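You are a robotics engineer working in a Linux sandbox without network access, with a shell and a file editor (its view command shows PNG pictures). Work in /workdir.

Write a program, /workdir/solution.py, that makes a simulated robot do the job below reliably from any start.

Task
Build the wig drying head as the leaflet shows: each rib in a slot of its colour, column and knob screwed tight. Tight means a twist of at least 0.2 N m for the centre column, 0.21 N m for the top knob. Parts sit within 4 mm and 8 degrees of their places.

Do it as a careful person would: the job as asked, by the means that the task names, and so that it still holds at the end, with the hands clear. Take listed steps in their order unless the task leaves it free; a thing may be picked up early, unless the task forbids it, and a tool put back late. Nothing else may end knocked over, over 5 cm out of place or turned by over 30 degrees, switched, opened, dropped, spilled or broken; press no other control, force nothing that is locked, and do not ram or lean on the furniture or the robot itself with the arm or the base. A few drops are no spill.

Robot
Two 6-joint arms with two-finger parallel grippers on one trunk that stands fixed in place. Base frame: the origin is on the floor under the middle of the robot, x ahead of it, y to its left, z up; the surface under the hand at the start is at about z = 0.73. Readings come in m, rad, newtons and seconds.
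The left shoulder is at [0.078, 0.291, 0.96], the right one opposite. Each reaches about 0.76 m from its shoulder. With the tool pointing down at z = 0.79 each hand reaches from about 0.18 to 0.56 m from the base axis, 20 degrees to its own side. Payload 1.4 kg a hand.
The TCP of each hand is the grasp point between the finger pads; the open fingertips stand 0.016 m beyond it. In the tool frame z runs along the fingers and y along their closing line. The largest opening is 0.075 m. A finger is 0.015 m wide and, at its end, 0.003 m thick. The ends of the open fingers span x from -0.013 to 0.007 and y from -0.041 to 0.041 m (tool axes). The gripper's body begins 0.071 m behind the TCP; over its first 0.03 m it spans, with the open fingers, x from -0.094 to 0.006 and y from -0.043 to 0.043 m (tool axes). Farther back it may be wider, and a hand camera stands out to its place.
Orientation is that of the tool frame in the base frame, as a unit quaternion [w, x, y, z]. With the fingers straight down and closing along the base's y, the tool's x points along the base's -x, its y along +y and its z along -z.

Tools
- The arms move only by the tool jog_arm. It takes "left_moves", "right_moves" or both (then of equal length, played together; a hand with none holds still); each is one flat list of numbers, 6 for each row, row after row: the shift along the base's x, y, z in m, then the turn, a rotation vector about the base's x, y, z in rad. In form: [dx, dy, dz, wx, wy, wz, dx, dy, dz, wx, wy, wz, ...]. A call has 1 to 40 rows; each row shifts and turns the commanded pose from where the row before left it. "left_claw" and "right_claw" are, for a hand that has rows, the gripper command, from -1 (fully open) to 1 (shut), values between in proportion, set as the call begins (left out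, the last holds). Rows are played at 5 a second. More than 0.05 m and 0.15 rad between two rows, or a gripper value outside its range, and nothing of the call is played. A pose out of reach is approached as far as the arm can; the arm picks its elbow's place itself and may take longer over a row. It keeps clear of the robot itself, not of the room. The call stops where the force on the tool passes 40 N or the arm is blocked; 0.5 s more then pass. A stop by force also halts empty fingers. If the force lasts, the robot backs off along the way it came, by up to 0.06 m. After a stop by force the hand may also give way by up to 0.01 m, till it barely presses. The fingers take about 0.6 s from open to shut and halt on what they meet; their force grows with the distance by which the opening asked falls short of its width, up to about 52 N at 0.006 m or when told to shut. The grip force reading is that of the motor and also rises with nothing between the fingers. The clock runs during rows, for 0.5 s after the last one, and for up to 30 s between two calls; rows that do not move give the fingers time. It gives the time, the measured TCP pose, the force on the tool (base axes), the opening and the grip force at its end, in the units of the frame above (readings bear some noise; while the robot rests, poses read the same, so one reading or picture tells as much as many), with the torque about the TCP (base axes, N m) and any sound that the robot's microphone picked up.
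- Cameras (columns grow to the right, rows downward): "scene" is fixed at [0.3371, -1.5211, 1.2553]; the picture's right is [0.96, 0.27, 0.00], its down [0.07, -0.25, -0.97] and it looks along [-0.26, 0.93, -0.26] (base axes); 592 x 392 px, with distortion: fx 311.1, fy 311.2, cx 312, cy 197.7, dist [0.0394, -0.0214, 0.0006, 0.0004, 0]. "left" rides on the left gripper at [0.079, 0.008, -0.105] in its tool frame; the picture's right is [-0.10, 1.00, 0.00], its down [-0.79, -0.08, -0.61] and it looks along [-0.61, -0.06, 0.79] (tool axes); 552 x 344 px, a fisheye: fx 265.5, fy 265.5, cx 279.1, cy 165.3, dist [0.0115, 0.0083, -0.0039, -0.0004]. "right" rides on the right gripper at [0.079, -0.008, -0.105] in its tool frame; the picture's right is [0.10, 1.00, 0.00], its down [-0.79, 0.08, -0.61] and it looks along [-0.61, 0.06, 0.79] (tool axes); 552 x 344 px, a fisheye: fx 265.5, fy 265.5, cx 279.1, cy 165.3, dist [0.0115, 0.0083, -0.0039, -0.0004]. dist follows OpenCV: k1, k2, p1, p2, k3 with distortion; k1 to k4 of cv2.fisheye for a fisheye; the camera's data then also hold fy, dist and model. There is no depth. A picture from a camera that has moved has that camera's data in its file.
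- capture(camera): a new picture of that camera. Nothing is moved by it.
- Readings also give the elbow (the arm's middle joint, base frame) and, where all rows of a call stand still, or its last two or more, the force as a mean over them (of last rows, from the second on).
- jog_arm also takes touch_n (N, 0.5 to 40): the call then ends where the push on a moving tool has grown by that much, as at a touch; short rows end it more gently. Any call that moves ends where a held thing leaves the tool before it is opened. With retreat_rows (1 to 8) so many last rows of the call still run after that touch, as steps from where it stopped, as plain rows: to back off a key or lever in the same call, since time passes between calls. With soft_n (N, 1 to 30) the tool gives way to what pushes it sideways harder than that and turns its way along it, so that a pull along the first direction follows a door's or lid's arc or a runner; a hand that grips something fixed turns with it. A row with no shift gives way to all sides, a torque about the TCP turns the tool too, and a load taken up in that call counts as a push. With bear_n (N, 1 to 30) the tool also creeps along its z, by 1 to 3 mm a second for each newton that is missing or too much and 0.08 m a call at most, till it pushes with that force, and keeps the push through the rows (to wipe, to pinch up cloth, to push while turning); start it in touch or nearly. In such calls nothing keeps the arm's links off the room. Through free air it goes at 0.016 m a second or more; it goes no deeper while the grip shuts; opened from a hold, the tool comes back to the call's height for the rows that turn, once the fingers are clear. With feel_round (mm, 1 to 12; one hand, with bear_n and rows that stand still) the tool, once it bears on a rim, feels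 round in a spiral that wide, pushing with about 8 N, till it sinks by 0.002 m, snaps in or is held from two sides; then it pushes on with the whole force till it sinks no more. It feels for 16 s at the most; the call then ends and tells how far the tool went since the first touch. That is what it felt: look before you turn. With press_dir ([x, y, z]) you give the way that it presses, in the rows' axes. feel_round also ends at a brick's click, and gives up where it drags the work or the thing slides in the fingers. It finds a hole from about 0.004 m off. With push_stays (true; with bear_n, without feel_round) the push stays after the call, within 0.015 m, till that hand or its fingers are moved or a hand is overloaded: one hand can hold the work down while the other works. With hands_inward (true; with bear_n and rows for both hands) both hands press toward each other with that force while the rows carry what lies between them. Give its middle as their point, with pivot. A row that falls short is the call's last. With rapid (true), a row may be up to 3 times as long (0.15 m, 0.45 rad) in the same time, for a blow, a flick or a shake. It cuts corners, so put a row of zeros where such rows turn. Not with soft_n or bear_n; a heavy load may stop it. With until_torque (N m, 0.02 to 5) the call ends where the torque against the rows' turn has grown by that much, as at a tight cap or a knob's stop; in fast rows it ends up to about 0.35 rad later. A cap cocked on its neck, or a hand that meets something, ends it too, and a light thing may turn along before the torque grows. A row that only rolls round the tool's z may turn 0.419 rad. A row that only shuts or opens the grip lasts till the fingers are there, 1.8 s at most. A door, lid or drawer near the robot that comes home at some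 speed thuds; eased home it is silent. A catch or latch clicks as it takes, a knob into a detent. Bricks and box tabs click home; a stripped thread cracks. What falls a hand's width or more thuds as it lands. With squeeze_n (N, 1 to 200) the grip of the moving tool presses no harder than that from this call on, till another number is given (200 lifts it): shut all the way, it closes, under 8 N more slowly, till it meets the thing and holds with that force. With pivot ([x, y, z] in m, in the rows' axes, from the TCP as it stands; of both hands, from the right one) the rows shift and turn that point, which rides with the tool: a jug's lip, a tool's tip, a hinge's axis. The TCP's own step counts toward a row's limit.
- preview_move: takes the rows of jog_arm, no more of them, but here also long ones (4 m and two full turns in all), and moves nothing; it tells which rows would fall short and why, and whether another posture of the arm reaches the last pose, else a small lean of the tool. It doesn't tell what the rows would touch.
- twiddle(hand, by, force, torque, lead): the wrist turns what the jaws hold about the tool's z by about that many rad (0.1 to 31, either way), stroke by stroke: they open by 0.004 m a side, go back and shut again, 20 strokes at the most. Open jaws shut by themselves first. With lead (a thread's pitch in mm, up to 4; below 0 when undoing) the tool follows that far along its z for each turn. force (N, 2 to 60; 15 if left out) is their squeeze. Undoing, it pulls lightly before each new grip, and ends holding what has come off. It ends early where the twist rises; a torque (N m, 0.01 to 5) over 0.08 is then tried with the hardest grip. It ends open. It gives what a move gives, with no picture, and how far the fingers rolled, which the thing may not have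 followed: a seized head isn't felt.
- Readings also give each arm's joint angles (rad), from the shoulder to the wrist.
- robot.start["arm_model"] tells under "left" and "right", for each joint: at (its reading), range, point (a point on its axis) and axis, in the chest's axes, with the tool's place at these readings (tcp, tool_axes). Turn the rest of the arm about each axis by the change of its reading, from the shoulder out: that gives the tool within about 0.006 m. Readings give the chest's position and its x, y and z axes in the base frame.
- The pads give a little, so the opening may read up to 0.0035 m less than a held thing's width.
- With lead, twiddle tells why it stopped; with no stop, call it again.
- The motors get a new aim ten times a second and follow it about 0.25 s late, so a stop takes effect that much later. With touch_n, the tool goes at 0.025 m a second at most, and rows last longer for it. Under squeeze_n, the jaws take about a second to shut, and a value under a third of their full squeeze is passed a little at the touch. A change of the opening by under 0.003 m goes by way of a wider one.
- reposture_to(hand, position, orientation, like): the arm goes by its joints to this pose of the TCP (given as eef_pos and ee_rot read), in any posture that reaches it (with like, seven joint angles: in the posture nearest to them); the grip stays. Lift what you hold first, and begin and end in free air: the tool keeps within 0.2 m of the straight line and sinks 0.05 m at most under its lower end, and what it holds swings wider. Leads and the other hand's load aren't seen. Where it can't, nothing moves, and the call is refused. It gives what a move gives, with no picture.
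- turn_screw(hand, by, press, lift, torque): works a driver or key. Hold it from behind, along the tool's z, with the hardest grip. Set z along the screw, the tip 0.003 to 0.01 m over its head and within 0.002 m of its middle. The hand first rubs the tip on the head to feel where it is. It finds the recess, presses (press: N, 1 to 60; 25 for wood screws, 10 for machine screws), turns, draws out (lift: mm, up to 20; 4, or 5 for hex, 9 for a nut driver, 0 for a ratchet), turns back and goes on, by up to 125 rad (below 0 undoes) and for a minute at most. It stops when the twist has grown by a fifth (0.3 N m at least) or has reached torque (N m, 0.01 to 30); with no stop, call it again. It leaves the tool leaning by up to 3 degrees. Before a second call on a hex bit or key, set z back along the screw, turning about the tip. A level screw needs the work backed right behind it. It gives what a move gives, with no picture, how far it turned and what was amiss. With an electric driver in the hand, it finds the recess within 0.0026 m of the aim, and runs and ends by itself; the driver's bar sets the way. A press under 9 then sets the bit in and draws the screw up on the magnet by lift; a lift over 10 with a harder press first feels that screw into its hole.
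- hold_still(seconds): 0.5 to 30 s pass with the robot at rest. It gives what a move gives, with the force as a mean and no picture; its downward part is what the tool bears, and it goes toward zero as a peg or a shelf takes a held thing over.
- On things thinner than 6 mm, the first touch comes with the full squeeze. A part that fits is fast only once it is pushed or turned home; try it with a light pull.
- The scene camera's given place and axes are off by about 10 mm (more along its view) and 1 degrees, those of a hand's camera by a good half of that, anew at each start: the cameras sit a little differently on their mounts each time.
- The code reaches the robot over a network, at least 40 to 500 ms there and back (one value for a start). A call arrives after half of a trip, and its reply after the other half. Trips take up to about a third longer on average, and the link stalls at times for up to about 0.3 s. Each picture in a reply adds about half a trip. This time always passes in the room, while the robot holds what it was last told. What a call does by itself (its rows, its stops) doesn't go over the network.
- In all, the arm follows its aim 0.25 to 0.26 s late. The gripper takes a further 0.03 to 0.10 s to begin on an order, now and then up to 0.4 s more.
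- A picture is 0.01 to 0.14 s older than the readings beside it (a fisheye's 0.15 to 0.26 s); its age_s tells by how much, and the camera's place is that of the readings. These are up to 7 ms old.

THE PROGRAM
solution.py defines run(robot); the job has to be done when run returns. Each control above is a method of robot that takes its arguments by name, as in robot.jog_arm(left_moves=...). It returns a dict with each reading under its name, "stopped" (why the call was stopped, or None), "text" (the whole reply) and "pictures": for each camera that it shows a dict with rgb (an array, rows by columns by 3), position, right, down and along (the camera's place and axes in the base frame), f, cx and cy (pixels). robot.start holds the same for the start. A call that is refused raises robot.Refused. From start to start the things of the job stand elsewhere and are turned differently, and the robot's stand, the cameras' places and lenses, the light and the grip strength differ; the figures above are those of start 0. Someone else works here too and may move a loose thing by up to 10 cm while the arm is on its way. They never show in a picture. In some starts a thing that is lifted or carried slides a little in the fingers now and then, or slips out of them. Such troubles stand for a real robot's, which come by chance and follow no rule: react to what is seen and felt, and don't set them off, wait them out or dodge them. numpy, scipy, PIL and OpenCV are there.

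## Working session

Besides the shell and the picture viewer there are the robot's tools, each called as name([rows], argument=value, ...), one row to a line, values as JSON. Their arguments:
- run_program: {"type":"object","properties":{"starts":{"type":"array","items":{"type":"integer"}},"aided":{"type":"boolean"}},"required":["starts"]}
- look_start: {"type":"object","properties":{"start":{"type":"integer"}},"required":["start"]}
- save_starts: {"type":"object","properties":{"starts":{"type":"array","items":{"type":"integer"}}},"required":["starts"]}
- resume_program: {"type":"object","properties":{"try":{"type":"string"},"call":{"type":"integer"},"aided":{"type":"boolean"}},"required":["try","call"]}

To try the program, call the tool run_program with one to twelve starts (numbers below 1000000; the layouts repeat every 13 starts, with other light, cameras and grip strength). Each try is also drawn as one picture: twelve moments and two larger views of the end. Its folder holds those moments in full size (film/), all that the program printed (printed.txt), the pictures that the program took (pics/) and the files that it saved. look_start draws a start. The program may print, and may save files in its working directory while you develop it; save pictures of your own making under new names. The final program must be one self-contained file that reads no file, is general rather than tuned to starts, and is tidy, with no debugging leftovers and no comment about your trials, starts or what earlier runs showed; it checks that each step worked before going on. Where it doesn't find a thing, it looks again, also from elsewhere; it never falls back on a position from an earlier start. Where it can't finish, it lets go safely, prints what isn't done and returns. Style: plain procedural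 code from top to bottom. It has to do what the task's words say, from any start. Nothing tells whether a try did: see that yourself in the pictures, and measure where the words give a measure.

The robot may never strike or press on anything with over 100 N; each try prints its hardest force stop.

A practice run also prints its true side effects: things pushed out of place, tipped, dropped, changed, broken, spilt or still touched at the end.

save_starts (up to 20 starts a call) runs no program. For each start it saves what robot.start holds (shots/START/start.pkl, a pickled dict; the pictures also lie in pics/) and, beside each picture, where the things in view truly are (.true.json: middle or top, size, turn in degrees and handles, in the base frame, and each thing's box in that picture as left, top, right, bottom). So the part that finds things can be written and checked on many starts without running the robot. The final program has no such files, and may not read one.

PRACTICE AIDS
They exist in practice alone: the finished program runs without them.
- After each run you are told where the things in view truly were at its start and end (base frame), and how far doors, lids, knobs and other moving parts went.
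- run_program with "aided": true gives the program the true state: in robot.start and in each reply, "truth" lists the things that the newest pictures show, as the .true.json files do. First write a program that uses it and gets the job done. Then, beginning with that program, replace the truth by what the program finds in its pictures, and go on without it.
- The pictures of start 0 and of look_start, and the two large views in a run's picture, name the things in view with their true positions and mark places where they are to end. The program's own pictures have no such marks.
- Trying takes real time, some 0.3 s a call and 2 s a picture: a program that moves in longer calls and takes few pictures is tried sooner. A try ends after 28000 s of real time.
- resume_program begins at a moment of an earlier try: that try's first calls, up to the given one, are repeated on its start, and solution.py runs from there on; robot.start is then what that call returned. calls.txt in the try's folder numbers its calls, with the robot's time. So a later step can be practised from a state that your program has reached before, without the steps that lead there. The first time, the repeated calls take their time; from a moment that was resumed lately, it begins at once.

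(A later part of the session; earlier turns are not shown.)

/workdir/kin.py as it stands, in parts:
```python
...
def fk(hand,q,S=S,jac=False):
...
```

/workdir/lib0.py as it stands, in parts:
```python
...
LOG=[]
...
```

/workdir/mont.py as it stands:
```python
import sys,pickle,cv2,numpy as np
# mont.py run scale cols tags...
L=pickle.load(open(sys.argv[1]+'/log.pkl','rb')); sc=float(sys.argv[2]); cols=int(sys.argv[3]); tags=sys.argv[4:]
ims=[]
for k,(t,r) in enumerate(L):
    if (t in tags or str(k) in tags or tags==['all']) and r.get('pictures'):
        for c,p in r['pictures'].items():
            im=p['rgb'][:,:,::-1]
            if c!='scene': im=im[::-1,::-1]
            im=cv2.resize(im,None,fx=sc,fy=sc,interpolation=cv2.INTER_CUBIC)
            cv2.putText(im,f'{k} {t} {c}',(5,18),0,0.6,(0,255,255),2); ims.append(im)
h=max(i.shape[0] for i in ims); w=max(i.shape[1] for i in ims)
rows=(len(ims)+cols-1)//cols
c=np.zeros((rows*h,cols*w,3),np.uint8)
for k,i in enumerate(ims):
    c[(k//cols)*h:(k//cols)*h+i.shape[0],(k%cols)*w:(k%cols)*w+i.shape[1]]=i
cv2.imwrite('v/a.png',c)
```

```bash
cd /workdir; cat > fr2.py <<'E'
from kin import *
def pose(r,h):
    w,x,y,z=r[h+'_ee_rot']
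    return np.array(r[h+'_eef_pos']),Rot.from_quat([x,y,z,w]).as_matrix()
np.set_printoptions(precision=3,suppress=True,linewidth=200)
for run,h,a,b in (('004','left',26,110),('006','left',0,200),('007','left',0,200)):
    L=pickle.load(open('runs/%s_start0/log.pkl'%run,'rb')); E=[];TA=[];Q=[]
    for i,(t,r) in enumerate(L):
        if not r.get('cmd') or not a<=i<b: continue
        q=np.array(r[h+'_joint angles'])[J]; p,T=pose(r,h); pf,Tf,Jm,_=fk(h,q,jac=True)
        c=r['cmd'][h]
        E.append(np.linalg.solve(Jm,np.r_[c[0]-p,Rot.from_matrix(c[1]@T.T).as_rotvec()])); TA.append(-Jm.T@np.r_[r[h+'_ft_force'],r[h+'_torque']]); Q.append(q)
    E=np.array(E);TA=np.array(TA);Q=np.array(Q)
    print(run,len(E))
    for j in range(6):
        k,c=np.polyfit(E[:,j],TA[:,j],1); print(' j',j,'k %.1f'%k,'c %.2f'%c,'res %.3f'%np.std(TA[:,j]-k*E[:,j]),'e range',E[:,j].min().round(3),E[:,j].max().round(3), np.diff(np.unique(Q[:,j]))[:14]*1000)
E
python3 fr2.py; cat runs/008_start0/calls.txt | head -8; python3 - <<'E'
import pickle
L=pickle.load(open('/workdir/runs/008_start0/log.pkl','rb'))
print(L[29][1]['text']); print([k for k in L[29][1]])
E
```

```text
004 84
 j 0 k 39.2 c -0.00 res 0.185 e range -0.005 0.007 [2. 1. 2. 2. 2. 1. 2. 2. 2. 1. 2. 2. 2. 1.]
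 j 1 k -18.3 c -0.08 res 0.455 e range -0.015 0.016 [4. 2. 1. 2. 4. 1. 2. 2. 3. 2. 2. 2. 1. 2.]
 j 2 k 95.4 c 0.33 res 0.592 e range -0.019 0.01 [5. 2. 7. 3. 4. 1. 2. 4. 1. 2. 2. 2. 1. 2.]
 j 3 k -61.8 c 0.07 res 0.579 e range -0.011 0.013 [2. 3. 4. 1. 2. 2. 2. 1. 2. 2. 2. 1. 2. 2.]
 j 4 k -9.0 c 0.04 res 0.099 e range -0.003 0.009 [2. 2. 1.]
 j 5 k 8.4 c 0.01 res 0.039 e range -0.009 0.009 [2. 2. 2. 1. 2. 2. 2. 1. 2. 2. 2. 1. 2. 2.]
006 69
 j 0 k 29.6 c 0.19 res 0.205 e range -0.01 0.0 [2. 2. 2. 1. 2. 4. 1. 7. 2. 2. 2. 1. 4. 2.]
 j 1 k 95.4 c 1.17 res 1.069 e range -0.031 0.055 [19.  2.  2.  3.  2.  2.  1.  2.  2.  2.  1.  2.  2.  2.]
 j 2 k 79.8 c -0.35 res 0.691 e range -0.018 0.068 [14.  5.  4.  2. 10.  4.  1.  2.  2.  2.  3.  4.  3.  5.]
 j 3 k -7.7 c -0.10 res 0.580 e range -0.104 0.016 [ 7.  1.  2.  2.  2.  1.  2. 11.  5.  2.  5.  7.  3.  4.]
 j 4 k 4.6 c 0.01 res 0.096 e range -0.013 -0.0 [4. 1. 2. 4. 1. 4. 2.]
 j 5 k 10.1 c 0.08 res 0.036 e range -0.014 0.0 [1. 2. 2. 3. 2. 2. 5. 2. 1. 2. 2. 5.]
007 62
 j 0 k 23.4 c 0.07 res 0.200 e range -0.01 0.006 [2. 1. 2. 2. 2. 1. 2. 2. 2. 3. 2. 2. 1.]
 j 1 k 16.4 c 1.32 res 1.326 e range -0.065 0.01 [1. 2. 2. 7. 7. 7. 2. 1. 2. 2. 2. 1. 2. 4.]
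 j 2 k 35.9 c 0.71 res 1.152 e range -0.041 0.073 [36. 61.  2.  7.  4. 10. 11.  7.  3.  2.  7.  2.  1.  2.]
 j 3 k 8.0 c -0.47 res 0.693 e range -0.069 0.103 [ 3.  4.  1.  2.  4.  6.  6.  5.  3.  9.  5.  9.  4. 12.]
 j 4 k -1.0 c -0.02 res 0.086 e range -0.023 0.009 [4. 3. 2. 2. 1. 2. 2. 2. 5. 2. 1. 2. 2. 2.]
 j 5 k 6.7 c 0.01 res 0.045 e range -0.01 0.008 [1. 2. 2. 2. 1. 2. 2. 2. 1. 2. 2. 1. 2.]
1 1.5 s jog_arm
2 1.6 s capture
3 2.8 s jog_arm
4 3.7 s jog_arm
5 4.6 s jog_arm
6 6.9 s jog_arm
7 7.1 s capture
8 8.3 s jog_arm
clock: 32.8
left_eef_pos: [0.2557, 0.1563, 0.7634]
left_ee_rot: [0.087, 0.338, 0.937, -0.032]
left_ft_force: [0.6, -0.6, 2.3]
left_torque: [0.03, 0.07, 0.01]
left_opening: 0.0747
left_finger_force: 0.1
left_joint angles: [0.635, 0.29, 0.0, 2.473, 0.195, 1.557, -0.058]
left_elbow: [0.1372, 0.2443, 1.2141]
left hand out of reach, approached as far as the arm can: row 3 (row 3: the arm would meet the robot's body; short by 0.005 m and 0.0 rad)
right_eef_pos: [0.2988, -0.2551, 0.9887]
right_ee_rot: [-0.094, 0.035, 0.995, -0.029]
right_ft_force: [1.6, 0.5, 0.7]
right_torque: [0.06, -0.04, -0.01]
right_opening: 0.075
right_finger_force: 0.0
right_joint angles: [0.159, 0.227, 0.0, 1.587, 1.522, 1.59, 0.232]
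right_elbow: [0.1402, -0.287, 1.2172]
left joints allow a turn about the tool's z of: [1.047, 0.0]
chest position: [0.0, 0.0001, 0.9599]
chest axes: [[1.0, 0.0, 0.0], [0.0, 1.0, 0.0], [0.0, 0.0, 1.0]]
['stopped', 'text', 'clock', 'left_eef_pos', 'left_ee_rot', 'left_ft_force', 'left_torque', 'left_opening', 'left_finger_force', 'left_joint angles', 'left_elbow', 'left hand out of reach, approached as far as the arm can', 'right_eef_pos', 'right_ee_rot', 'right_ft_force', 'right_torque', 'right_opening', 'right_finger_force', 'right_joint angles', 'right_elbow', "left joints allow a turn about the tool's z of", 'chest position', 'chest axes', 'truth', 'pictures', 'cmd']
```

```bash
cd /workdir; cat > lib2.py <<'E'
import numpy as np, cv2, pickle, time
from scipy.spatial.transform import Rotation
HANDS=("left","right")
JOINTS=[0,1,3,4,5,6]
DOWN=np.diag([-1.,1,-1])
W={}; LOG=[]
def rot(v): return cv2.Rodrigues(np.asarray(v,float))[0]
def rotvec(R): return Rotation.from_matrix(R).as_rotvec()
def frame(p=(0,0,0),R=np.eye(3)):
    T=np.eye(4); T[:3,:3]=R; T[:3,3]=p; return T
def tool(p,heading,pitch=0,roll=0):
    return frame(p,rot([0,0,np.radians(heading)])@rot([0,-np.radians(pitch),0])@rot([np.radians(roll),0,0])@DOWN)
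def nudge(T,d): return frame(T[:3,3]+d[:3],rot(d[3:6])@T[:3,:3] if len(d)>3 else T[:3,:3])
def gap(A,B): return np.r_[B[:3,3]-A[:3,3],rotvec(B[:3,:3]@A[:3,:3].T)]
def fk(hand,q):
    m=W['model'][hand]; T=W['chest']; cols=[]
    for k,j in enumerate(JOINTS):
        a=np.array(m['axis'][j]); a=a/np.linalg.norm(a); p=np.array(m['point'][j])
        cols.append((T[:3,:3]@a,T[:3,:3]@p+T[:3,3]))
        R=rot(a*(q[k]-m['at'][j])); T=T@frame(p-R@p,R)
    u,_,v=np.linalg.svd(np.array(m['tool_axes']).T)
    T=T@frame(m['tcp'],u@v); ax,pt=np.array(cols).transpose(1,0,2)
    return T,np.vstack([np.cross(ax,T[:3,3]-pt).T,ax.T])
def ik(hand,T,q=None):
    lim=np.array(W['model'][hand]['range'])[JOINTS]
    q=np.array(W['model'][hand]['at'])[JOINTS] if q is None else q
    s=np.array([1,1,1,.3,.3,.3])
    for _ in range(40):
        A,J=fk(hand,q); e=gap(A,T)*s; J=J*s[:,None]
        if np.linalg.norm(e)<2e-4: return q,min((q-lim[:,0]).min(),(lim[:,1]-q).min())
        d=J.T@np.linalg.solve(J@J.T+1e-4*np.eye(6),e)
        q=np.clip(q+d*min(1,.4/np.abs(d).max()),lim[:,0],lim[:,1])
    return q,-1
def reading(hand):
    r=W['reply']; w,x,y,z=r[hand+'_ee_rot']
    return frame(r[hand+'_eef_pos'],Rotation.from_quat([x,y,z,w]).as_matrix())
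def joints(hand): return np.array(W['reply'][hand+'_joint angles'])[JOINTS]
def begin(robot):
    s=robot.start
    W.update(robot=robot,reply=s,model=s['arm_model'],chest=frame(s['chest position'],np.array(s['chest axes']).T),t0=time.time())
    W['cmd']={h:reading(h) for h in HANDS}; LOG.append(('start',dict(s)))
def dump(): pickle.dump(LOG,open('log.pkl','wb'))
def rows_along(T,way,step=.048,turn=.145):
    rows=[]
    for B in way:
        d=gap(T,B); n=max(1,int(np.ceil(max(np.linalg.norm(d[:3])/step,np.linalg.norm(d[3:])/turn))))
        rows+=[d/n]*n; T=B
    return rows
def extra(r):
    return [l for l in r['text'].split('\n') if not l.startswith(('left_','right_','chest','clock','left joints','right joints'))]
def note(r,tag,hands):
    W['reply']=r; d=dict(r); d['cmd']=dict(W['cmd']); LOG.append((tag,d))
    for h in hands:
        e=gap(W['cmd'][h],reading(h))
        print(len(LOG)-1,tag,h[0],'t',r['clock'],'w%.0f'%(time.time()-W['t0']),r[h+'_eef_pos'],'d',np.round(e[:3]*1e3,1),np.round(np.degrees(e[3:]),1),'op',r[h+'_opening'],*[x[:170] for x in extra(r)])
def play(rows,width={},tag='',**kw):
    n=max(len(r) for r in rows.values()); ok=True
    rows={h:np.vstack([r,np.zeros((n-len(r),6))]) for h,r in rows.items()}
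    for h,w in width.items(): kw[h+'_claw']=float(np.clip(1-w/.0375,-1,1))
    for i in range(0,n,40):
        r=W['robot'].jog_arm(**{h+'_moves':[float(x) for x in v[i:i+40].ravel()] for h,v in rows.items()},**kw)
        for h,v in rows.items():
            for d in v[i:i+40]: W['cmd'][h]=nudge(W['cmd'][h],d)
        note(r,tag,rows)
        for h in rows:
            if r['stopped'] or h+' hand out of reach' in r['text']: W['cmd'][h]=reading(h); ok=False
        if not ok: break
    return ok
def go(ways,width={},tag='',step=.048,still=0,**kw):
    return play({h:rows_along(W['cmd'][h],w if isinstance(w,list) else [w],step)+[np.zeros(6)]*still for h,w in ways.items()},width,tag,**kw)
def preview(hand,way):
    rows=rows_along(W['cmd'][hand],way,9,3)
    return W['robot'].preview_move(**{hand+'_moves':[float(x) for x in np.ravel(rows)]})
def snap(h,tag=''):
    r=dict(W['robot'].capture(camera=h)); r['state']={k:v for k,v in W['reply'].items() if k not in('pictures','text','truth')}; r['state']['cmd']=dict(W['cmd'])
    LOG.append((tag,r)); return r
CAM={'left':np.array([0.079,0.008,-0.105]),'right':np.array([0.079,-0.008,-0.105])}
def look_pose(h,target,yaw,pitch,dist,up=20):
    T=tool([0,0,0],yaw,pitch); a=np.radians(37.7-up)
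    T[:3,3]=np.array(target)-T[:3,:3]@(np.array([-np.sin(a),0,np.cos(a)])*dist+CAM[h]); return T
def true(name,r=None):
    return [t for t in (r or W['robot'].start)['truth'] if t['name']==name]
E
cat lib2.py > solution.py; cat >> solution.py <<'E'
def run(robot):
    begin(robot)
    try: body(robot)
    finally: dump()
def body(robot):
    P={n:np.array(true(n)[0]['centre']) for n in ('iron foot','drip dish','slotted hub','centre column','crown ring')}
    foot,dish,hub,col,crown=P.values(); foot[2]=0.76
    print(preview('left',[tool([0.18,0.42,0.75],60,0)]))
    def safe(h,t,yaw,pitch,dist,up,zmin):
        while True:
            T=look_pose(h,t,yaw,pitch,dist,up)
            if T[2,3]>=zmin: break
            dist+=0.005
        print(h,yaw,pitch,'dist',round(dist,3),'ik',ik(h,T)[1]); return T
    Lp=[safe('left',foot,y,p,0.2,u,0.9) for y,p,u in((-30,10,20),(-30,35,25),(-70,15,20),(-95,30,25),(0,20,20))]+[safe('left',dish,y,p,0.2,u,0.89) for y,p,u in((-60,0,20),(-100,10,20))]
    Rp=[safe('right',hub,y,p,0.2,u,0.9) for y,p,u in((20,10,20),(20,35,25),(60,15,20),(-20,10,20),(100,15,22))]+[safe('right',crown,0,30,0.22,22,0.9),safe('right',hub,30,0,0.22,18,0.9)]
    for i,(a,b) in enumerate(zip(Lp,Rp)):
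        w={3:0.03,4:0.0}.get(i,0.075)
        go({'left':a,'right':b},{'left':w,'right':w},'look',still=1); snap('left','cal'); snap('right','cal')
    # repeatability of settling patterns, watched by the right camera
    h='right'; T=Rp[-1]; J=fk(h,joints(h))[1]; D=np.array([5,13,12,9,7,7])*1e-3
    def dither(amps): return list(np.diff([np.zeros(6)]+[J@(D*a*np.array([1,1,-1,1,1,1])) for a in amps]+[np.zeros(6)],axis=0))
    for name,pat in(('none',[]),('fast',[2.5,-2.2,1.9,-1.6,1.35,-1.15,1,-.85]),('slow',[2,2,-1.6,-1.6,1.3,1.3,-1.1,-1.1,.9,.9]),('uni',[-3.5,-3.5,-1.5])):
        for s in(1,-1):
            away=J@(D*4*s*np.array([1,1,1,-1,1,1]))
            play({h:[away,0*away,-away]+(dither(pat) if pat else [])},tag='rep_'+name); snap(h,'rep_'+name)
E
```

```text
(no output)
```

run_program(starts=[1,2,3], aided=true)

```text
start 1: the program ran to its end; ended at 50 s after 38 calls; force stops 0; side effects: none; picture: runs/009_start1/film.png
truly, at the start (base frame, m): iron foot middle [0.47, 0.065, 0.786], turned -55.0 degrees; drip dish middle [0.254, 0.158, 0.739], turned -55.0 degrees; neck sleeve middle [0.222, 0.279, 0.75], turned -91.0 degrees; slotted hub middle [0.474, -0.155, 0.743], turned -52.0 degrees; narrow rib middle [0.405, 0.355, 0.8], turned 15.0 degrees; medium rib middle [0.387, 0.443, 0.8], turned 15.0 degrees; wide rib middle [0.404, 0.401, 0.8], turned 15.0 degrees; medium rib middle [0.422, 0.313, 0.8], turned 15.0 degrees; narrow rib middle [0.674, -0.104, 0.8], turned 36.0 degrees; medium rib middle [0.651, -0.064, 0.8], turned 36.0 degrees; wide rib middle [0.735, -0.17, 0.8], turned 36.0 degrees; medium rib middle [0.705, -0.137, 0.8], turned 36.0 degrees; crown ring middle [0.675, -0.329, 0.736], turned -25.0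 degrees; centre column middle [0.533, -0.342, 0.791], turned -38.0 degrees; top knob middle [0.219, 0.353, 0.739], turned -38.0 degrees; rib holder middle [0.407, 0.379, 0.739], turned -75.0 degrees
truly, at the end (base frame, m): iron foot middle [0.47, 0.065, 0.786], turned -55.0 degrees; drip dish middle [0.254, 0.158, 0.739], turned -55.0 degrees; neck sleeve middle [0.222, 0.279, 0.75], turned -91.0 degrees; slotted hub middle [0.474, -0.155, 0.743], turned -52.0 degrees; narrow rib middle [0.405, 0.355, 0.8], turned 15.0 degrees; medium rib middle [0.387, 0.443, 0.8], turned 15.0 degrees; wide rib middle [0.404, 0.401, 0.8], turned 15.0 degrees; medium rib middle [0.422, 0.313, 0.8], turned 15.0 degrees; narrow rib middle [0.674, -0.104, 0.8], turned 36.0 degrees; medium rib middle [0.651, -0.064, 0.8], turned 36.0 degrees; wide rib middle [0.735, -0.17, 0.8], turned 36.0 degrees; medium rib middle [0.705, -0.137, 0.8], turned 36.0 degrees; crown ring middle [0.675, -0.329, 0.736], turned -25.0 degrees; centre column middle [0.533, -0.342, 0.791], turned -38.0 degrees; top knob middle [0.219, 0.353, 0.739], turned -38.0 degrees; rib holder middle [0.407, 0.379, 0.739], turned -75.0 degrees
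65 ik 0.4630310685668775
left 0 20 dist 0.27 ik 0.6778796471373784
left -60 0 dist 0.27 ik 0.5772464517605324
left -100 10 dist 0.275 ik 0.610954643765582
right 20 10 dist 0.28 ik 0.5390972400917347
right 20 35 dist 0.295 ik 0.8034649833776748
right 60 15 dist 0.285 ik 0.5975723923023205
right -20 10 dist 0.28 ik 0.46219309221212646
right 100 15 dist 0.28 ik 0.32719119766124605
right 0 30 dist 0.31 ik 0.8735265384378164
right 30 0 dist 0.28 ik 0.1964808356582386
1 look l t 3.3 w3 [0.4426, 0.0713, 0.9035] d [-1.9  0.8  3. ] [-0.5 -0.2 -0.1] op 0.0753
1 look r t 3.3 w3 [0.4328, -0.16, 0.9014] d [-6.4 -0.8  0.2] [0.3 0.5 0.5] op 0.075
4 look l t 6.0 w9 [0.4018, 0.0951, 0.8975] d [ 0.5 -0.4 -3.5] [ 0.2  0.9 -0. ] op 0.0753
4 look r t 6.0 w9 [0.3854, -0.1794, 0.8982] d [ 1.8 -0.  -2.6] [-0.   0.6  0.1] op 0.075
7 look l t 9.0 w15 [0.447, 0.1007, 0.9032] d [-1.9  1.1  1.2] [ 0.1 -0.6  0. ] op 0.0753
7 look r t 9.0 w15 [0.4404, -0.1963, 0.9047] d [-1.4 -1.6  2.8] [-0.1 -0.4 -0.4] op 0.075
10 look l t 12.9 w21 [0.4666, 0.1231, 0.9041] d [-0.6 -1.2  0.8] [ 0.4 -0.5  0.3] op 0.0302
10 look r t 12.9 w21 [0.4452, -0.137, 0.9033] d [ 0.5 -1.2  2.1] [ 0.4 -0.3  0.3] op 0.03
13 look l t 17.7 w28 [0.4148, 0.0582, 0.9023] d [-0.2  1.2  0.3] [-0.3 -0.2 -0.4] op 0.0004
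13 look r t 17.7 w28 [0.4727, -0.1951, 0.905] d [-0.3  0.2  2.2] [-0.4 -0.5 -0.1] op 0.0
16 look l t 22.2 w34 [0.2499, 0.1554, 0.8907] d [ 4.4 -1.3 -0.5] [ 0.4 -0.2  0.7] op 0.0752
16 look r t 22.2 w34 [0.5704, -0.3196, 0.9038] d [-3.7  1.4  2.7] [-0.   0.6  0.9] op 0.0745
19 look l t 25.2 w39 [0.2516, 0.1897, 0.894] d [-0.  -1.   1.2] [ 0.5 -0.3  0.1] op 0.0752
19 look r t 25.2 w39 [0.4584, -0.158, 0.9043] d [ 1.7 -2.2  2.7] [ 0.2 -0.4 -0.3] op 0.0745
22 rep_none r t 27.5 w45 [0.4538, -0.1576, 0.891] d [ -2.9  -1.8 -10.6] [-0.8  1.1  0. ] op 0.0745
24 rep_none r t 29.3 w48 [0.459, -0.1583, 0.9131] d [ 2.3 -2.5 11.5] [ 0.8 -1.1  0. ] op 0.0745
26 rep_fast r t 33.0 w52 [0.4565, -0.1569, 0.899] d [-0.2 -1.1 -2.6] [-0.2  0.3  0. ] op 0.0745
28 rep_fast r t 36.6 w56 [0.4558, -0.1577, 0.9027] d [-0.9 -1.9  1.1] [-0.   0.1  0.1] op 0.0745
30 rep_slow r t 40.6 w61 [0.4574, -0.1578, 0.9029] d [ 0.7 -2.   1.3] [ 0.1  0.  -0.1] op 0.0745
32 rep_slow r t 44.6 w66 [0.4569, -0.1572, 0.9015] d [ 0.2 -1.4 -0.1] [-0.3  0.2  0.1] op 0.0745
34 rep_uni r t 47.3 w70 [0.4552, -0.159, 0.9011] d [-1.5 -3.2 -0.5] [ 0.4 -0.   0.3] op 0.0745
36 rep_uni r t 49.9 w74 [0.4577, -0.159, 0.9049] d [ 1.  -3.2  3.3] [ 0.6 -0.5  0.1] op 0.0745

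start 2: the program ran to its end; ended at 42 s after 38 calls; force stops 0; side effects: none; picture: runs/009_start2/film.png
truly, at the start (base frame, m): iron foot middle [0.483, 0.034, 0.786], turned -93.0 degrees; drip dish middle [0.254, 0.158, 0.739], turned -55.0 degrees; neck sleeve middle [0.2, 0.288, 0.75], turned -57.0 degrees; slotted hub middle [0.473, -0.158, 0.743], turned -56.0 degrees; narrow rib middle [0.365, 0.289, 0.8], turned 27.0 degrees; medium rib middle [0.329, 0.372, 0.8], turned 27.0 degrees; wide rib middle [0.353, 0.334, 0.8], turned 27.0 degrees; medium rib middle [0.389, 0.251, 0.8], turned 27.0 degrees; narrow rib middle [0.653, -0.11, 0.8], turned 42.0 degrees; medium rib middle [0.626, -0.073, 0.8], turned 42.0 degrees; wide rib middle [0.721, -0.17, 0.8], turned 42.0 degrees; medium rib middle [0.687, -0.14, 0.8], turned 42.0 degrees; crown ring middle [0.714, -0.309, 0.736], turned -24.0 degrees; centre column middle [0.542, -0.311, 0.791], turned -22.0 degrees; top knob middle [0.273, 0.465, 0.739], turned -85.0 degrees; rib holder middle [0.362, 0.313, 0.739], turned -63.0 degrees
truly, at the end (base frame, m): iron foot middle [0.483, 0.034, 0.786], turned -93.0 degrees; drip dish middle [0.254, 0.158, 0.739], turned -55.0 degrees; neck sleeve middle [0.2, 0.288, 0.75], turned -57.0 degrees; slotted hub middle [0.473, -0.158, 0.743], turned -56.0 degrees; narrow rib middle [0.365, 0.289, 0.8], turned 27.0 degrees; medium rib middle [0.329, 0.372, 0.8], turned 27.0 degrees; wide rib middle [0.353, 0.334, 0.8], turned 27.0 degrees; medium rib middle [0.389, 0.251, 0.8], turned 27.0 degrees; narrow rib middle [0.653, -0.11, 0.8], turned 42.0 degrees; medium rib middle [0.626, -0.073, 0.8], turned 42.0 degrees; wide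 rib middle [0.721, -0.17, 0.8], turned 42.0 degrees; medium rib middle [0.687, -0.14, 0.8], turned 42.0 degrees; crown ring middle [0.714, -0.309, 0.736], turned -24.0 degrees; centre column middle [0.542, -0.311, 0.791], turned -22.0 degrees; top knob middle [0.273, 0.465, 0.739], turned -85.0 degrees; rib holder middle [0.362, 0.313, 0.739], turned -63.0 degrees
 dist 0.265 ik 0.4366968923492085
left 0 20 dist 0.27 ik 0.6012152529790236
left -60 0 dist 0.27 ik 0.5768600120957571
left -100 10 dist 0.275 ik 0.6103799108418924
right 20 10 dist 0.28 ik 0.5429120249542437
right 20 35 dist 0.295 ik 0.7966183842349137
right 60 15 dist 0.285 ik 0.5988802944429097
right -20 10 dist 0.28 ik 0.4674829272087748
right 100 15 dist 0.28 ik 0.32942385180840805
right 0 30 dist 0.31 ik 0.7379813470328631
right 30 0 dist 0.28 ik 0.20408473938177463
1 look l t 2.3 w2 [0.4552, 0.0353, 0.9038] d [-2.3 -4.2  3.3] [-0.2 -0.6  0.2] op 0.0749
1 look r t 2.3 w2 [0.4335, -0.1652, 0.9032] d [-4.7 -3.   2. ] [-0.1 -0.2 -0. ] op 0.0752
4 look l t 4.3 w8 [0.415, 0.063, 0.8966] d [ 0.7 -1.5 -4.4] [-0.   0.7  0.2] op 0.0749
4 look r t 4.3 w8 [0.3819, -0.183, 0.9004] d [-0.7 -0.6 -0.4] [-0.2  0.7  0. ] op 0.0752
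7 look l t 6.8 w13 [0.46, 0.0686, 0.9048] d [-1.9  0.   2.8] [ 0.1 -0.4  0.2] op 0.0749
7 look r t 6.8 w13 [0.4389, -0.1986, 0.9036] d [-1.9 -0.9  1.7] [-0. -0.  0.] op 0.0752
10 look l t 10.0 w20 [0.4778, 0.0927, 0.9001] d [-2.4 -0.6 -3.2] [0.7 0.3 0.3] op 0.03
10 look r t 10.0 w20 [0.4429, -0.1399, 0.9025] d [-0.8 -1.1  1.3] [0.5 0.  0.3] op 0.03
13 look l t 14.2 w26 [0.4262, 0.0276, 0.9029] d [-1.8  1.6  0.9] [-0.4  0.2 -0.3] op 0.0
13 look r t 14.2 w26 [0.4701, -0.1988, 0.9043] d [-1.9 -0.5  1.5] [-0.3 -0.5  0. ] op 0.0001
16 look l t 18.1 w33 [0.2485, 0.1559, 0.8907] d [ 3.  -0.8 -0.5] [-0.1 -0.1  0.8] op 0.0747
16 look r t 18.1 w33 [0.6115, -0.2996, 0.9048] d [-1.6  1.4  3.7] [ 0.1 -0.1  1. ] op 0.0748
19 look l t 20.6 w38 [0.2552, 0.1892, 0.8932] d [ 3.6 -1.5  0.4] [ 0.4 -0.1  0.1] op 0.0747
19 look r t 20.6 w38 [0.4561, -0.1604, 0.9044] d [ 0.4 -1.6  2.8] [ 0.1  0.1 -0.5] op 0.0748
22 rep_none r t 22.2 w44 [0.455, -0.1583, 0.892] d [-0.7  0.5 -9.6] [-0.7  1.8  0.3] op 0.0748
24 rep_none r t 23.6 w46 [0.4617, -0.1625, 0.9121] d [ 6.  -3.7 10.5] [ 0.8 -1.1  0. ] op 0.0748
26 rep_fast r t 26.9 w50 [0.4568, -0.1599, 0.8984] d [ 1.1 -1.1 -3.2] [-0.1  0.3  0. ] op 0.0748
28 rep_fast r t 30.1 w54 [0.4555, -0.161, 0.9002] d [-0.2 -2.2 -1.4] [-0.   0.1  0.1] op 0.0748
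30 rep_slow r t 33.7 w59 [0.4563, -0.1603, 0.9022] d [ 0.6 -1.5  0.6] [0.1 0.  0. ] op 0.0748
32 rep_slow r t 37.4 w63 [0.4557, -0.1598, 0.8986] d [ 0. -1. -3.] [-0.3  0.5 -0.1] op 0.0748
34 rep_uni r t 39.6 w67 [0.4579, -0.1623, 0.9058] d [ 2.2 -3.5  4.2] [ 0.4 -0.2 -0.1] op 0.0748
36 rep_uni r t 41.9 w71 [0.4572, -0.1614, 0.9065] d [ 1.5 -2.6  4.9] [ 0.5 -0.7  0.1] op 0.0748

start 3: the program ran to its end; ended at 58 s after 38 calls; force stops 0; side effects: none; picture: runs/009_start3/film.png
truly, at the start (base frame, m): iron foot middle [0.47, 0.065, 0.786], turned -55.0 degrees; drip dish middle [0.254, 0.158, 0.739], turned -55.0 degrees; neck sleeve middle [0.279, 0.298, 0.75], turned -91.0 degrees; slotted hub middle [0.497, -0.158, 0.743], turned -67.0 degrees; narrow rib middle [0.395, 0.331, 0.8], turned 5.0 degrees; medium rib middle [0.391, 0.421, 0.8], turned 5.0 degrees; wide rib middle [0.4, 0.376, 0.8], turned 5.0 degrees; medium rib middle [0.404, 0.286, 0.8], turned 5.0 degrees; narrow rib middle [0.693, -0.122, 0.8], turned 47.0 degrees; medium rib middle [0.664, -0.088, 0.8], turned 47.0 degrees; wide rib middle [0.766, -0.175, 0.8], turned 47.0 degrees; medium rib middle [0.73, -0.149, 0.8], turned 47.0 degrees; crown ring middle [0.603, -0.322, 0.736], turned -51.0 degrees; centre column middle [0.507, -0.323, 0.791], turned -79.0 degrees; top knob middle [0.256, 0.357, 0.739], turned -33.0 degrees; rib holder middle [0.4, 0.354, 0.739], turned -85.0 degrees
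truly, at the end (base frame, m): iron foot middle [0.47, 0.065, 0.786], turned -55.0 degrees; drip dish middle [0.254, 0.158, 0.739], turned -55.0 degrees; neck sleeve middle [0.279, 0.298, 0.75], turned -91.0 degrees; slotted hub middle [0.497, -0.158, 0.743], turned -67.0 degrees; narrow rib middle [0.395, 0.331, 0.8], turned 5.0 degrees; medium rib middle [0.391, 0.421, 0.8], turned 5.0 degrees; wide rib middle [0.4, 0.376, 0.8], turned 5.0 degrees; medium rib middle [0.404, 0.286, 0.8], turned 5.0 degrees; narrow rib middle [0.693, -0.122, 0.8], turned 47.0 degrees; medium rib middle [0.664, -0.088, 0.8], turned 47.0 degrees; wide rib middle [0.766, -0.175, 0.8], turned 47.0 degrees; medium rib middle [0.73, -0.149, 0.8], turned 47.0 degrees; crown ring middle [0.603, -0.322, 0.736], turned -51.0 degrees; centre column middle [0.507, -0.323, 0.791], turned -79.0 degrees; top knob middle [0.256, 0.357, 0.739], turned -33.0 degrees; rib holder middle [0.4, 0.354, 0.739], turned -85.0 degrees
ik 0.4630437130939711
left 0 20 dist 0.27 ik 0.6781287751604154
left -60 0 dist 0.27 ik 0.5776933959299203
left -100 10 dist 0.275 ik 0.6120074711279598
right 20 10 dist 0.28 ik 0.48966574647480554
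right 20 35 dist 0.295 ik 0.8813570678148346
right 60 15 dist 0.285 ik 0.5515022903593298
right -20 10 dist 0.28 ik 0.4105042477319072
right 100 15 dist 0.28 ik 0.25747697555060256
right 0 30 dist 0.31 ik 1.0251765520117821
right 30 0 dist 0.28 ik 0.08994824416037073
1 look l t 3.2 w3 [0.4438, 0.0731, 0.9041] d [-0.7  2.6  3.6] [-0.1  0.   0.3] op 0.0751
1 look r t 3.2 w3 [0.4625, -0.1632, 0.9062] d [ 0.3 -1.   5. ] [ 0.3 -0.2  0.3] op 0.075
4 look l t 6.5 w10 [0.4008, 0.0952, 0.9008] d [-0.5 -0.3 -0.2] [ 0.   0.6 -0. ] op 0.0751
4 look r t 6.5 w10 [0.4073, -0.1828, 0.8998] d [ 0.7 -0.4 -1. ] [-0.3  0.8 -0.1] op 0.075
7 look l t 10.1 w16 [0.4467, 0.0986, 0.9044] d [-2.2 -1.   2.4] [ 0.1 -0.4  0.2] op 0.0751
7 look r t 10.1 w16 [0.4627, -0.198, 0.9035] d [-2.1 -0.3  1.6] [-0.2 -0.2 -0.3] op 0.075
10 look l t 14.7 w23 [0.4653, 0.1249, 0.9016] d [-1.9  0.6 -1.7] [ 0.5 -0.1  0.3] op 0.0308
10 look r t 14.7 w23 [0.4671, -0.14, 0.9036] d [-0.6 -1.2  2.4] [ 0.5 -0.2  0.4] op 0.0302
13 look l t 20.1 w30 [0.4154, 0.0575, 0.9042] d [0.4 0.5 2.2] [-0.4 -0.2 -0.4] op 0.0
13 look r t 20.1 w30 [0.4957, -0.1988, 0.9046] d [-0.3 -0.5  1.8] [-0.4 -0.4 -0.4] op 0.0
16 look l t 25.3 w39 [0.2497, 0.1567, 0.8927] d [4.2 0.  1.5] [-0.  -0.3  0.7] op 0.0748
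16 look r t 25.3 w39 [0.5022, -0.3129, 0.8967] d [ 0.1  1.1 -4.4] [0.3 1.  1. ] op 0.0751
19 look l t 29.0 w45 [0.2535, 0.1888, 0.8946] d [ 1.9 -1.9  1.8] [ 0.5 -0.2  0.2] op 0.0748
19 look r t 29.0 w45 [0.4792, -0.1598, 0.9056] d [-0.5 -1.   4. ] [ 0.2 -0.2 -0.5] op 0.0751
22 rep_none r t 32.1 w50 [0.4777, -0.1586, 0.891] d [ -2.    0.2 -10.6] [-0.5  1.3  0.1] op 0.0751
24 rep_none r t 34.4 w54 [0.4819, -0.1623, 0.9122] d [ 2.2 -3.5 10.6] [ 0.5 -1.   0. ] op 0.0751
26 rep_fast r t 38.5 w59 [0.4796, -0.1602, 0.8977] d [-0.1 -1.4 -3.9] [-0.2  0.7  0. ] op 0.0751
28 rep_fast r t 42.5 w63 [0.4794, -0.1599, 0.8993] d [-0.3 -1.1 -2.3] [-0.1  0.3  0. ] op 0.0751
30 rep_slow r t 46.9 w69 [0.4804, -0.1594, 0.9023] d [ 0.7 -0.6  0.7] [0.1 0.  0. ] op 0.0751
32 rep_slow r t 51.4 w75 [0.4813, -0.159, 0.9028] d [ 1.6 -0.2  1.2] [ 0.1 -0.2 -0.1] op 0.0751
34 rep_uni r t 54.4 w80 [0.4815, -0.1603, 0.9063] d [ 1.8 -1.5  4.7] [ 0.8 -0.6  0.3] op 0.0751
36 rep_uni r t 57.5 w84 [0.4816, -0.1617, 0.9065] d [ 1.9 -2.9  4.9] [ 0.7 -0.3 -0.1] op 0.0751
```

```bash
cd /workdir; ls runs
```

```text
002_start0
003_start0
004_start0
005_start0
006_start0
007_start0
008_start0
009_start1
009_start2
009_start3
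```

```bash
cd /workdir; head -c 1500 runs/009_start1/printed.txt; echo; sed -n 1,45p cal2.py | cut -c1-220; python3 -c "
import pickle;d=pickle.load(open('cal2.pkl','rb'));print(str(d)[:1500])"; python3 mont.py runs/004_start0 1 3 f; python3 -c "
import pickle
L=pickle.load(open('/workdir/runs/004_start0/log.pkl','rb'))
print([(i,list(r['pictures'])[0],r['state']['left_opening'],r['state']['right_opening']) for i,(t,r) in enumerate(L) if t=='f'])"
```

```text
{'stopped': None, 'text': "left hand would fall short: row 1 (row 1: the arm would meet the robot's body; short by 0.02 m and 0.087 rad; no clear posture reaches the last pose from here; it does with the tool turned by [-0.244, -0.07, 0.0] rad about the base axes)", 'left hand would fall short': "row 1 (row 1: the arm would meet the robot's body; short by 0.02 m and 0.087 rad; no clear posture reaches the last pose from here; it does with the tool turned by [-0.244, -0.07, 0.0] rad about the base axes)", 'truth': [{'name': 'iron foot', 'centre': [0.47, 0.065, 0.786], 'size': [0.144, 0.144, 0.112], 'yaw': -55.0, 'tilt': 0, 'foot_top_z': [0.73, 0.842]}, {'name': 'drip dish', 'centre': [0.254, 0.158, 0.739], 'size': [0.16, 0.156, 0.018], 'yaw': -55.0, 'tilt': 0, 'foot_top_z': [0.73, 0.748]}, {'name': 'neck sleeve', 'centre': [0.222, 0.279, 0.75], 'size': [0.032, 0.032, 0.04], 'yaw': -91.0, 'tilt': 0, 'foot_top_z': [0.73, 0.77]}, {'name': 'slotted hub', 'centre': [0.474, -0.155, 0.743], 'size': [0.139, 0.139, 0.026], 'yaw': -52.0, 'tilt': 0, 'foot_top_z': [0.73, 0.756]}, {'name': 'narrow rib', 'centre': [0.405, 0.355, 0.8], 'size': [0.056, 0.005, 0.129], 'yaw': 15.0, 'tilt': 0, 'foot_top_z': [0.736, 0.865]}, {'name': 'medium rib', 'centre': [0.387, 0.443, 0.8], 'size': [0.066, 0.005, 0.129], 'yaw': 15.0, 'tilt': 0, 'foot_top_z':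 [0.736, 0.865]}, {'name': 'wide rib', 'centre': [0.404, 0.401, 0.8], 'size': [0.076, 0.005, 0.129], 'yaw': 15.0, 'tilt': 0, 'foot_top_z': [0.736, 0.865]}
from vis0 import *
import sys
L=pickle.load(open('runs/003_start0/log.pkl','rb'))
KS=[k for k,(t,r) in enumerate(L) if len(r.get('pictures',{}))==1]
V={}
for k in KS:
    (c,p),=L[k][1]['pictures'].items(); v=mkview(p); v['R']=ortho(v['R']); v['hand']=c; v['R0']=v['R'].copy(); v['t0']=v['t'].copy(); V[k]=v
for c in ('left','right'):
    mx=np.max([v['img'].mean(2) for v in V.values() if v['hand']==c],0)
    m=cv2.dilate((mx<(75 if c=='left' else 95)).astype(np.uint8),np.ones((5,5),np.uint8)).astype(np.float32)
    for v in V.values():
        if v['hand']==c: v['mask']=m
G=dict(fr=.072,fh=.008,fr2=.05,fh2=.013,pa=.007,pb=.005,ph=.098,sr=.004,dr=.079,dh=.018,dbr=.016,dbh=.018,dhr=.008,slr=.016,slh=.04,slhr=.009,
 hr=.0695,hh=.013,hbr=.018,hbh=.026,ha=.007,hb=.005,s0=.035,s1=.06,sw=.003,c0=.035,c1=.06,cw0=.0045,cw1=.009,cr=.034,ch=.007,cr2=.026,ch2=.013,chr=.0045,colr=.0125,colh=.104,colsr=.004,woodh=.018)
def things(k):
    return dict(foot=(0.476,0.07,-19),dish=(0.254,0.158,-55),sleeve=(0.234,0.305,0),hub=(0.471,-0.155,-39) if k<54 else (0.521,-0.086,-38),
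      crown=(0.66,-0.273,0),col=(0.519,-0.297,0),h1=(0.358,0.317,-70),h2=H2)
def model(k,cam,g,fine=True,pos=None):
    out=[]
    for n,(x,y,a) in things(k).items():
        o=np.array([x,y,.73]); R=rz(np.radians(a)); c=(cam-o)@R; e=[]
        if pos is not None:
            d=pos.get(n+('b' if n=='hub' and k>=54 else ''),np.zeros(3)); o=o+[d[0],d[1],0]; R=rz(np.radians(a)+d[2]*10)
        def ring(r,z,side,nn=72):
            P,T=circle(r,z,nn); U,_=circle(1,0,nn); d=U[:,:2]@c[:2]-round(r,2)
            m=d>0.02 if side>0 else d<0 if side<0 else d==d
            e.append((P[m],T[m]))
        def sil(r,z0,z1,n=12):
            d=np.hypot(*c[:2]); b=np.arctan2(c[1],c[0])
            for s in(-1,1):
                a=b+s*np.arccos(min(r/d,1)); e.append(seg([r*np.cos(a),r*np.sin(a),z0],[r*np.cos(a),r*np.sin(a),z1],n))
        def rect(x0,x1,y0,y1,z,A=np.eye(3),n=4,m=2):
            for p,q,nn in(((x0,y0),(x1,y0),n),((x1,y0),(x1,y1),m),((x1,y1),(x0,y1),n),((x0,y1),(x0,y0),m)):
                if nn: P,T=seg([*p,z],[*q,z],nn); e.append((P@A.T,T@A.T))
        if n=='foot':
            ring(g['fr'],0,1); ring(g['fr'],g['fh'],-1)
            if fine:
                s=np.sign(c[:2])
                for q in((s[0],-s[1]),(-s[0],s[1])): e.append(seg([q[0]*g['pa'],q[1]*g['pb'],.03],[q[0]*g['pa'],q[1]*g['pb'],.095],12))
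                sil(g['sr'],.101,.11,4)
        if n=='dish':
            ring(g['dr'],g['dh'],-1)
            if fine: ring(g['dbr'],g['dbh'],0,24); ring(g['dhr'],g['dbh'],0,16)
        if n=='sleeve':
            ring(g['slr'],g['slh'],0,24); ring(g['slr'],0,1,24); sil(g['slr'],0,.04,6)
({17: array([ 0.00456715, -0.01053365, -0.01414346,  0.00529947,  0.00035441,
        0.00245688]), 20: array([ 0.01007997, -0.00942192, -0.01350273,  0.00267536,  0.000448  ,
        0.00355899]), 23: array([ 5.99982520e-03, -1.41575794e-02, -8.44788717e-03,  9.34816330e-04,
        2.23725645e-06,  4.80402507e-03]), 28: array([-0.0044819 , -0.01618775, -0.00813951,  0.00285229, -0.00254241,
        0.00550275]), 31: array([-0.01244913, -0.01452803, -0.00937213,  0.00438323, -0.00217924,
        0.00325098]), 34: array([-0.00259666, -0.01434278, -0.01036182,  0.00318227,  0.00440798,
        0.00194646]), 37: array([ 0.00224054, -0.00224991, -0.00267348,  0.00765542, -0.00399742,
        0.00413565]), 42: array([ 0.00129471, -0.01794047, -0.00853806,  0.00596541, -0.00168287,
        0.00354427]), 47: array([ 0.0001248 , -0.01545064, -0.01642976,  0.00502908,  0.00436627,
        0.0013157 ]), 52: array([-0.00582696, -0.008901  , -0.0088193 ,  0.00678227,  0.00173568,
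        0.00310977]), 55: array([-0.00382805,  0.01712182, -0.02166736,  0.0038427 ,  0.00344672,
       -0.00483603]), 58: array([-0.0036753 ,  0.01710991, -0.02186347,  0.00406742,  0.00284659,
       -0.00493593]), 61: array([ 1.71743443e-03,  2.50103886e-02, -4.42334448e-02, -6.57012049e-03,
       -2.00151867e-03, -3.36588498e-05]), 66: array([ 0.0181978 ,  0.01847419, -0.01342524,  0.00577145,  0.00225592,
       -0.00250856]), 69: array([ 0.0056635 ,  0.0134194 , -0.01985524,  0.00535271,  0.00205276,
  
[(4, 'left', 0.0752, 0.075), (6, 'left', 0.0499, 0.075), (8, 'left', 0.0249, 0.075), (10, 'left', 0.0121, 0.075), (12, 'left', 0.0, 0.075), (15, 'right', 0.0748, 0.075), (17, 'right', 0.0748, 0.0503), (19, 'right', 0.0748, 0.0249), (21, 'right', 0.0748, 0.0118), (23, 'right', 0.0748, 0.0001)]
```

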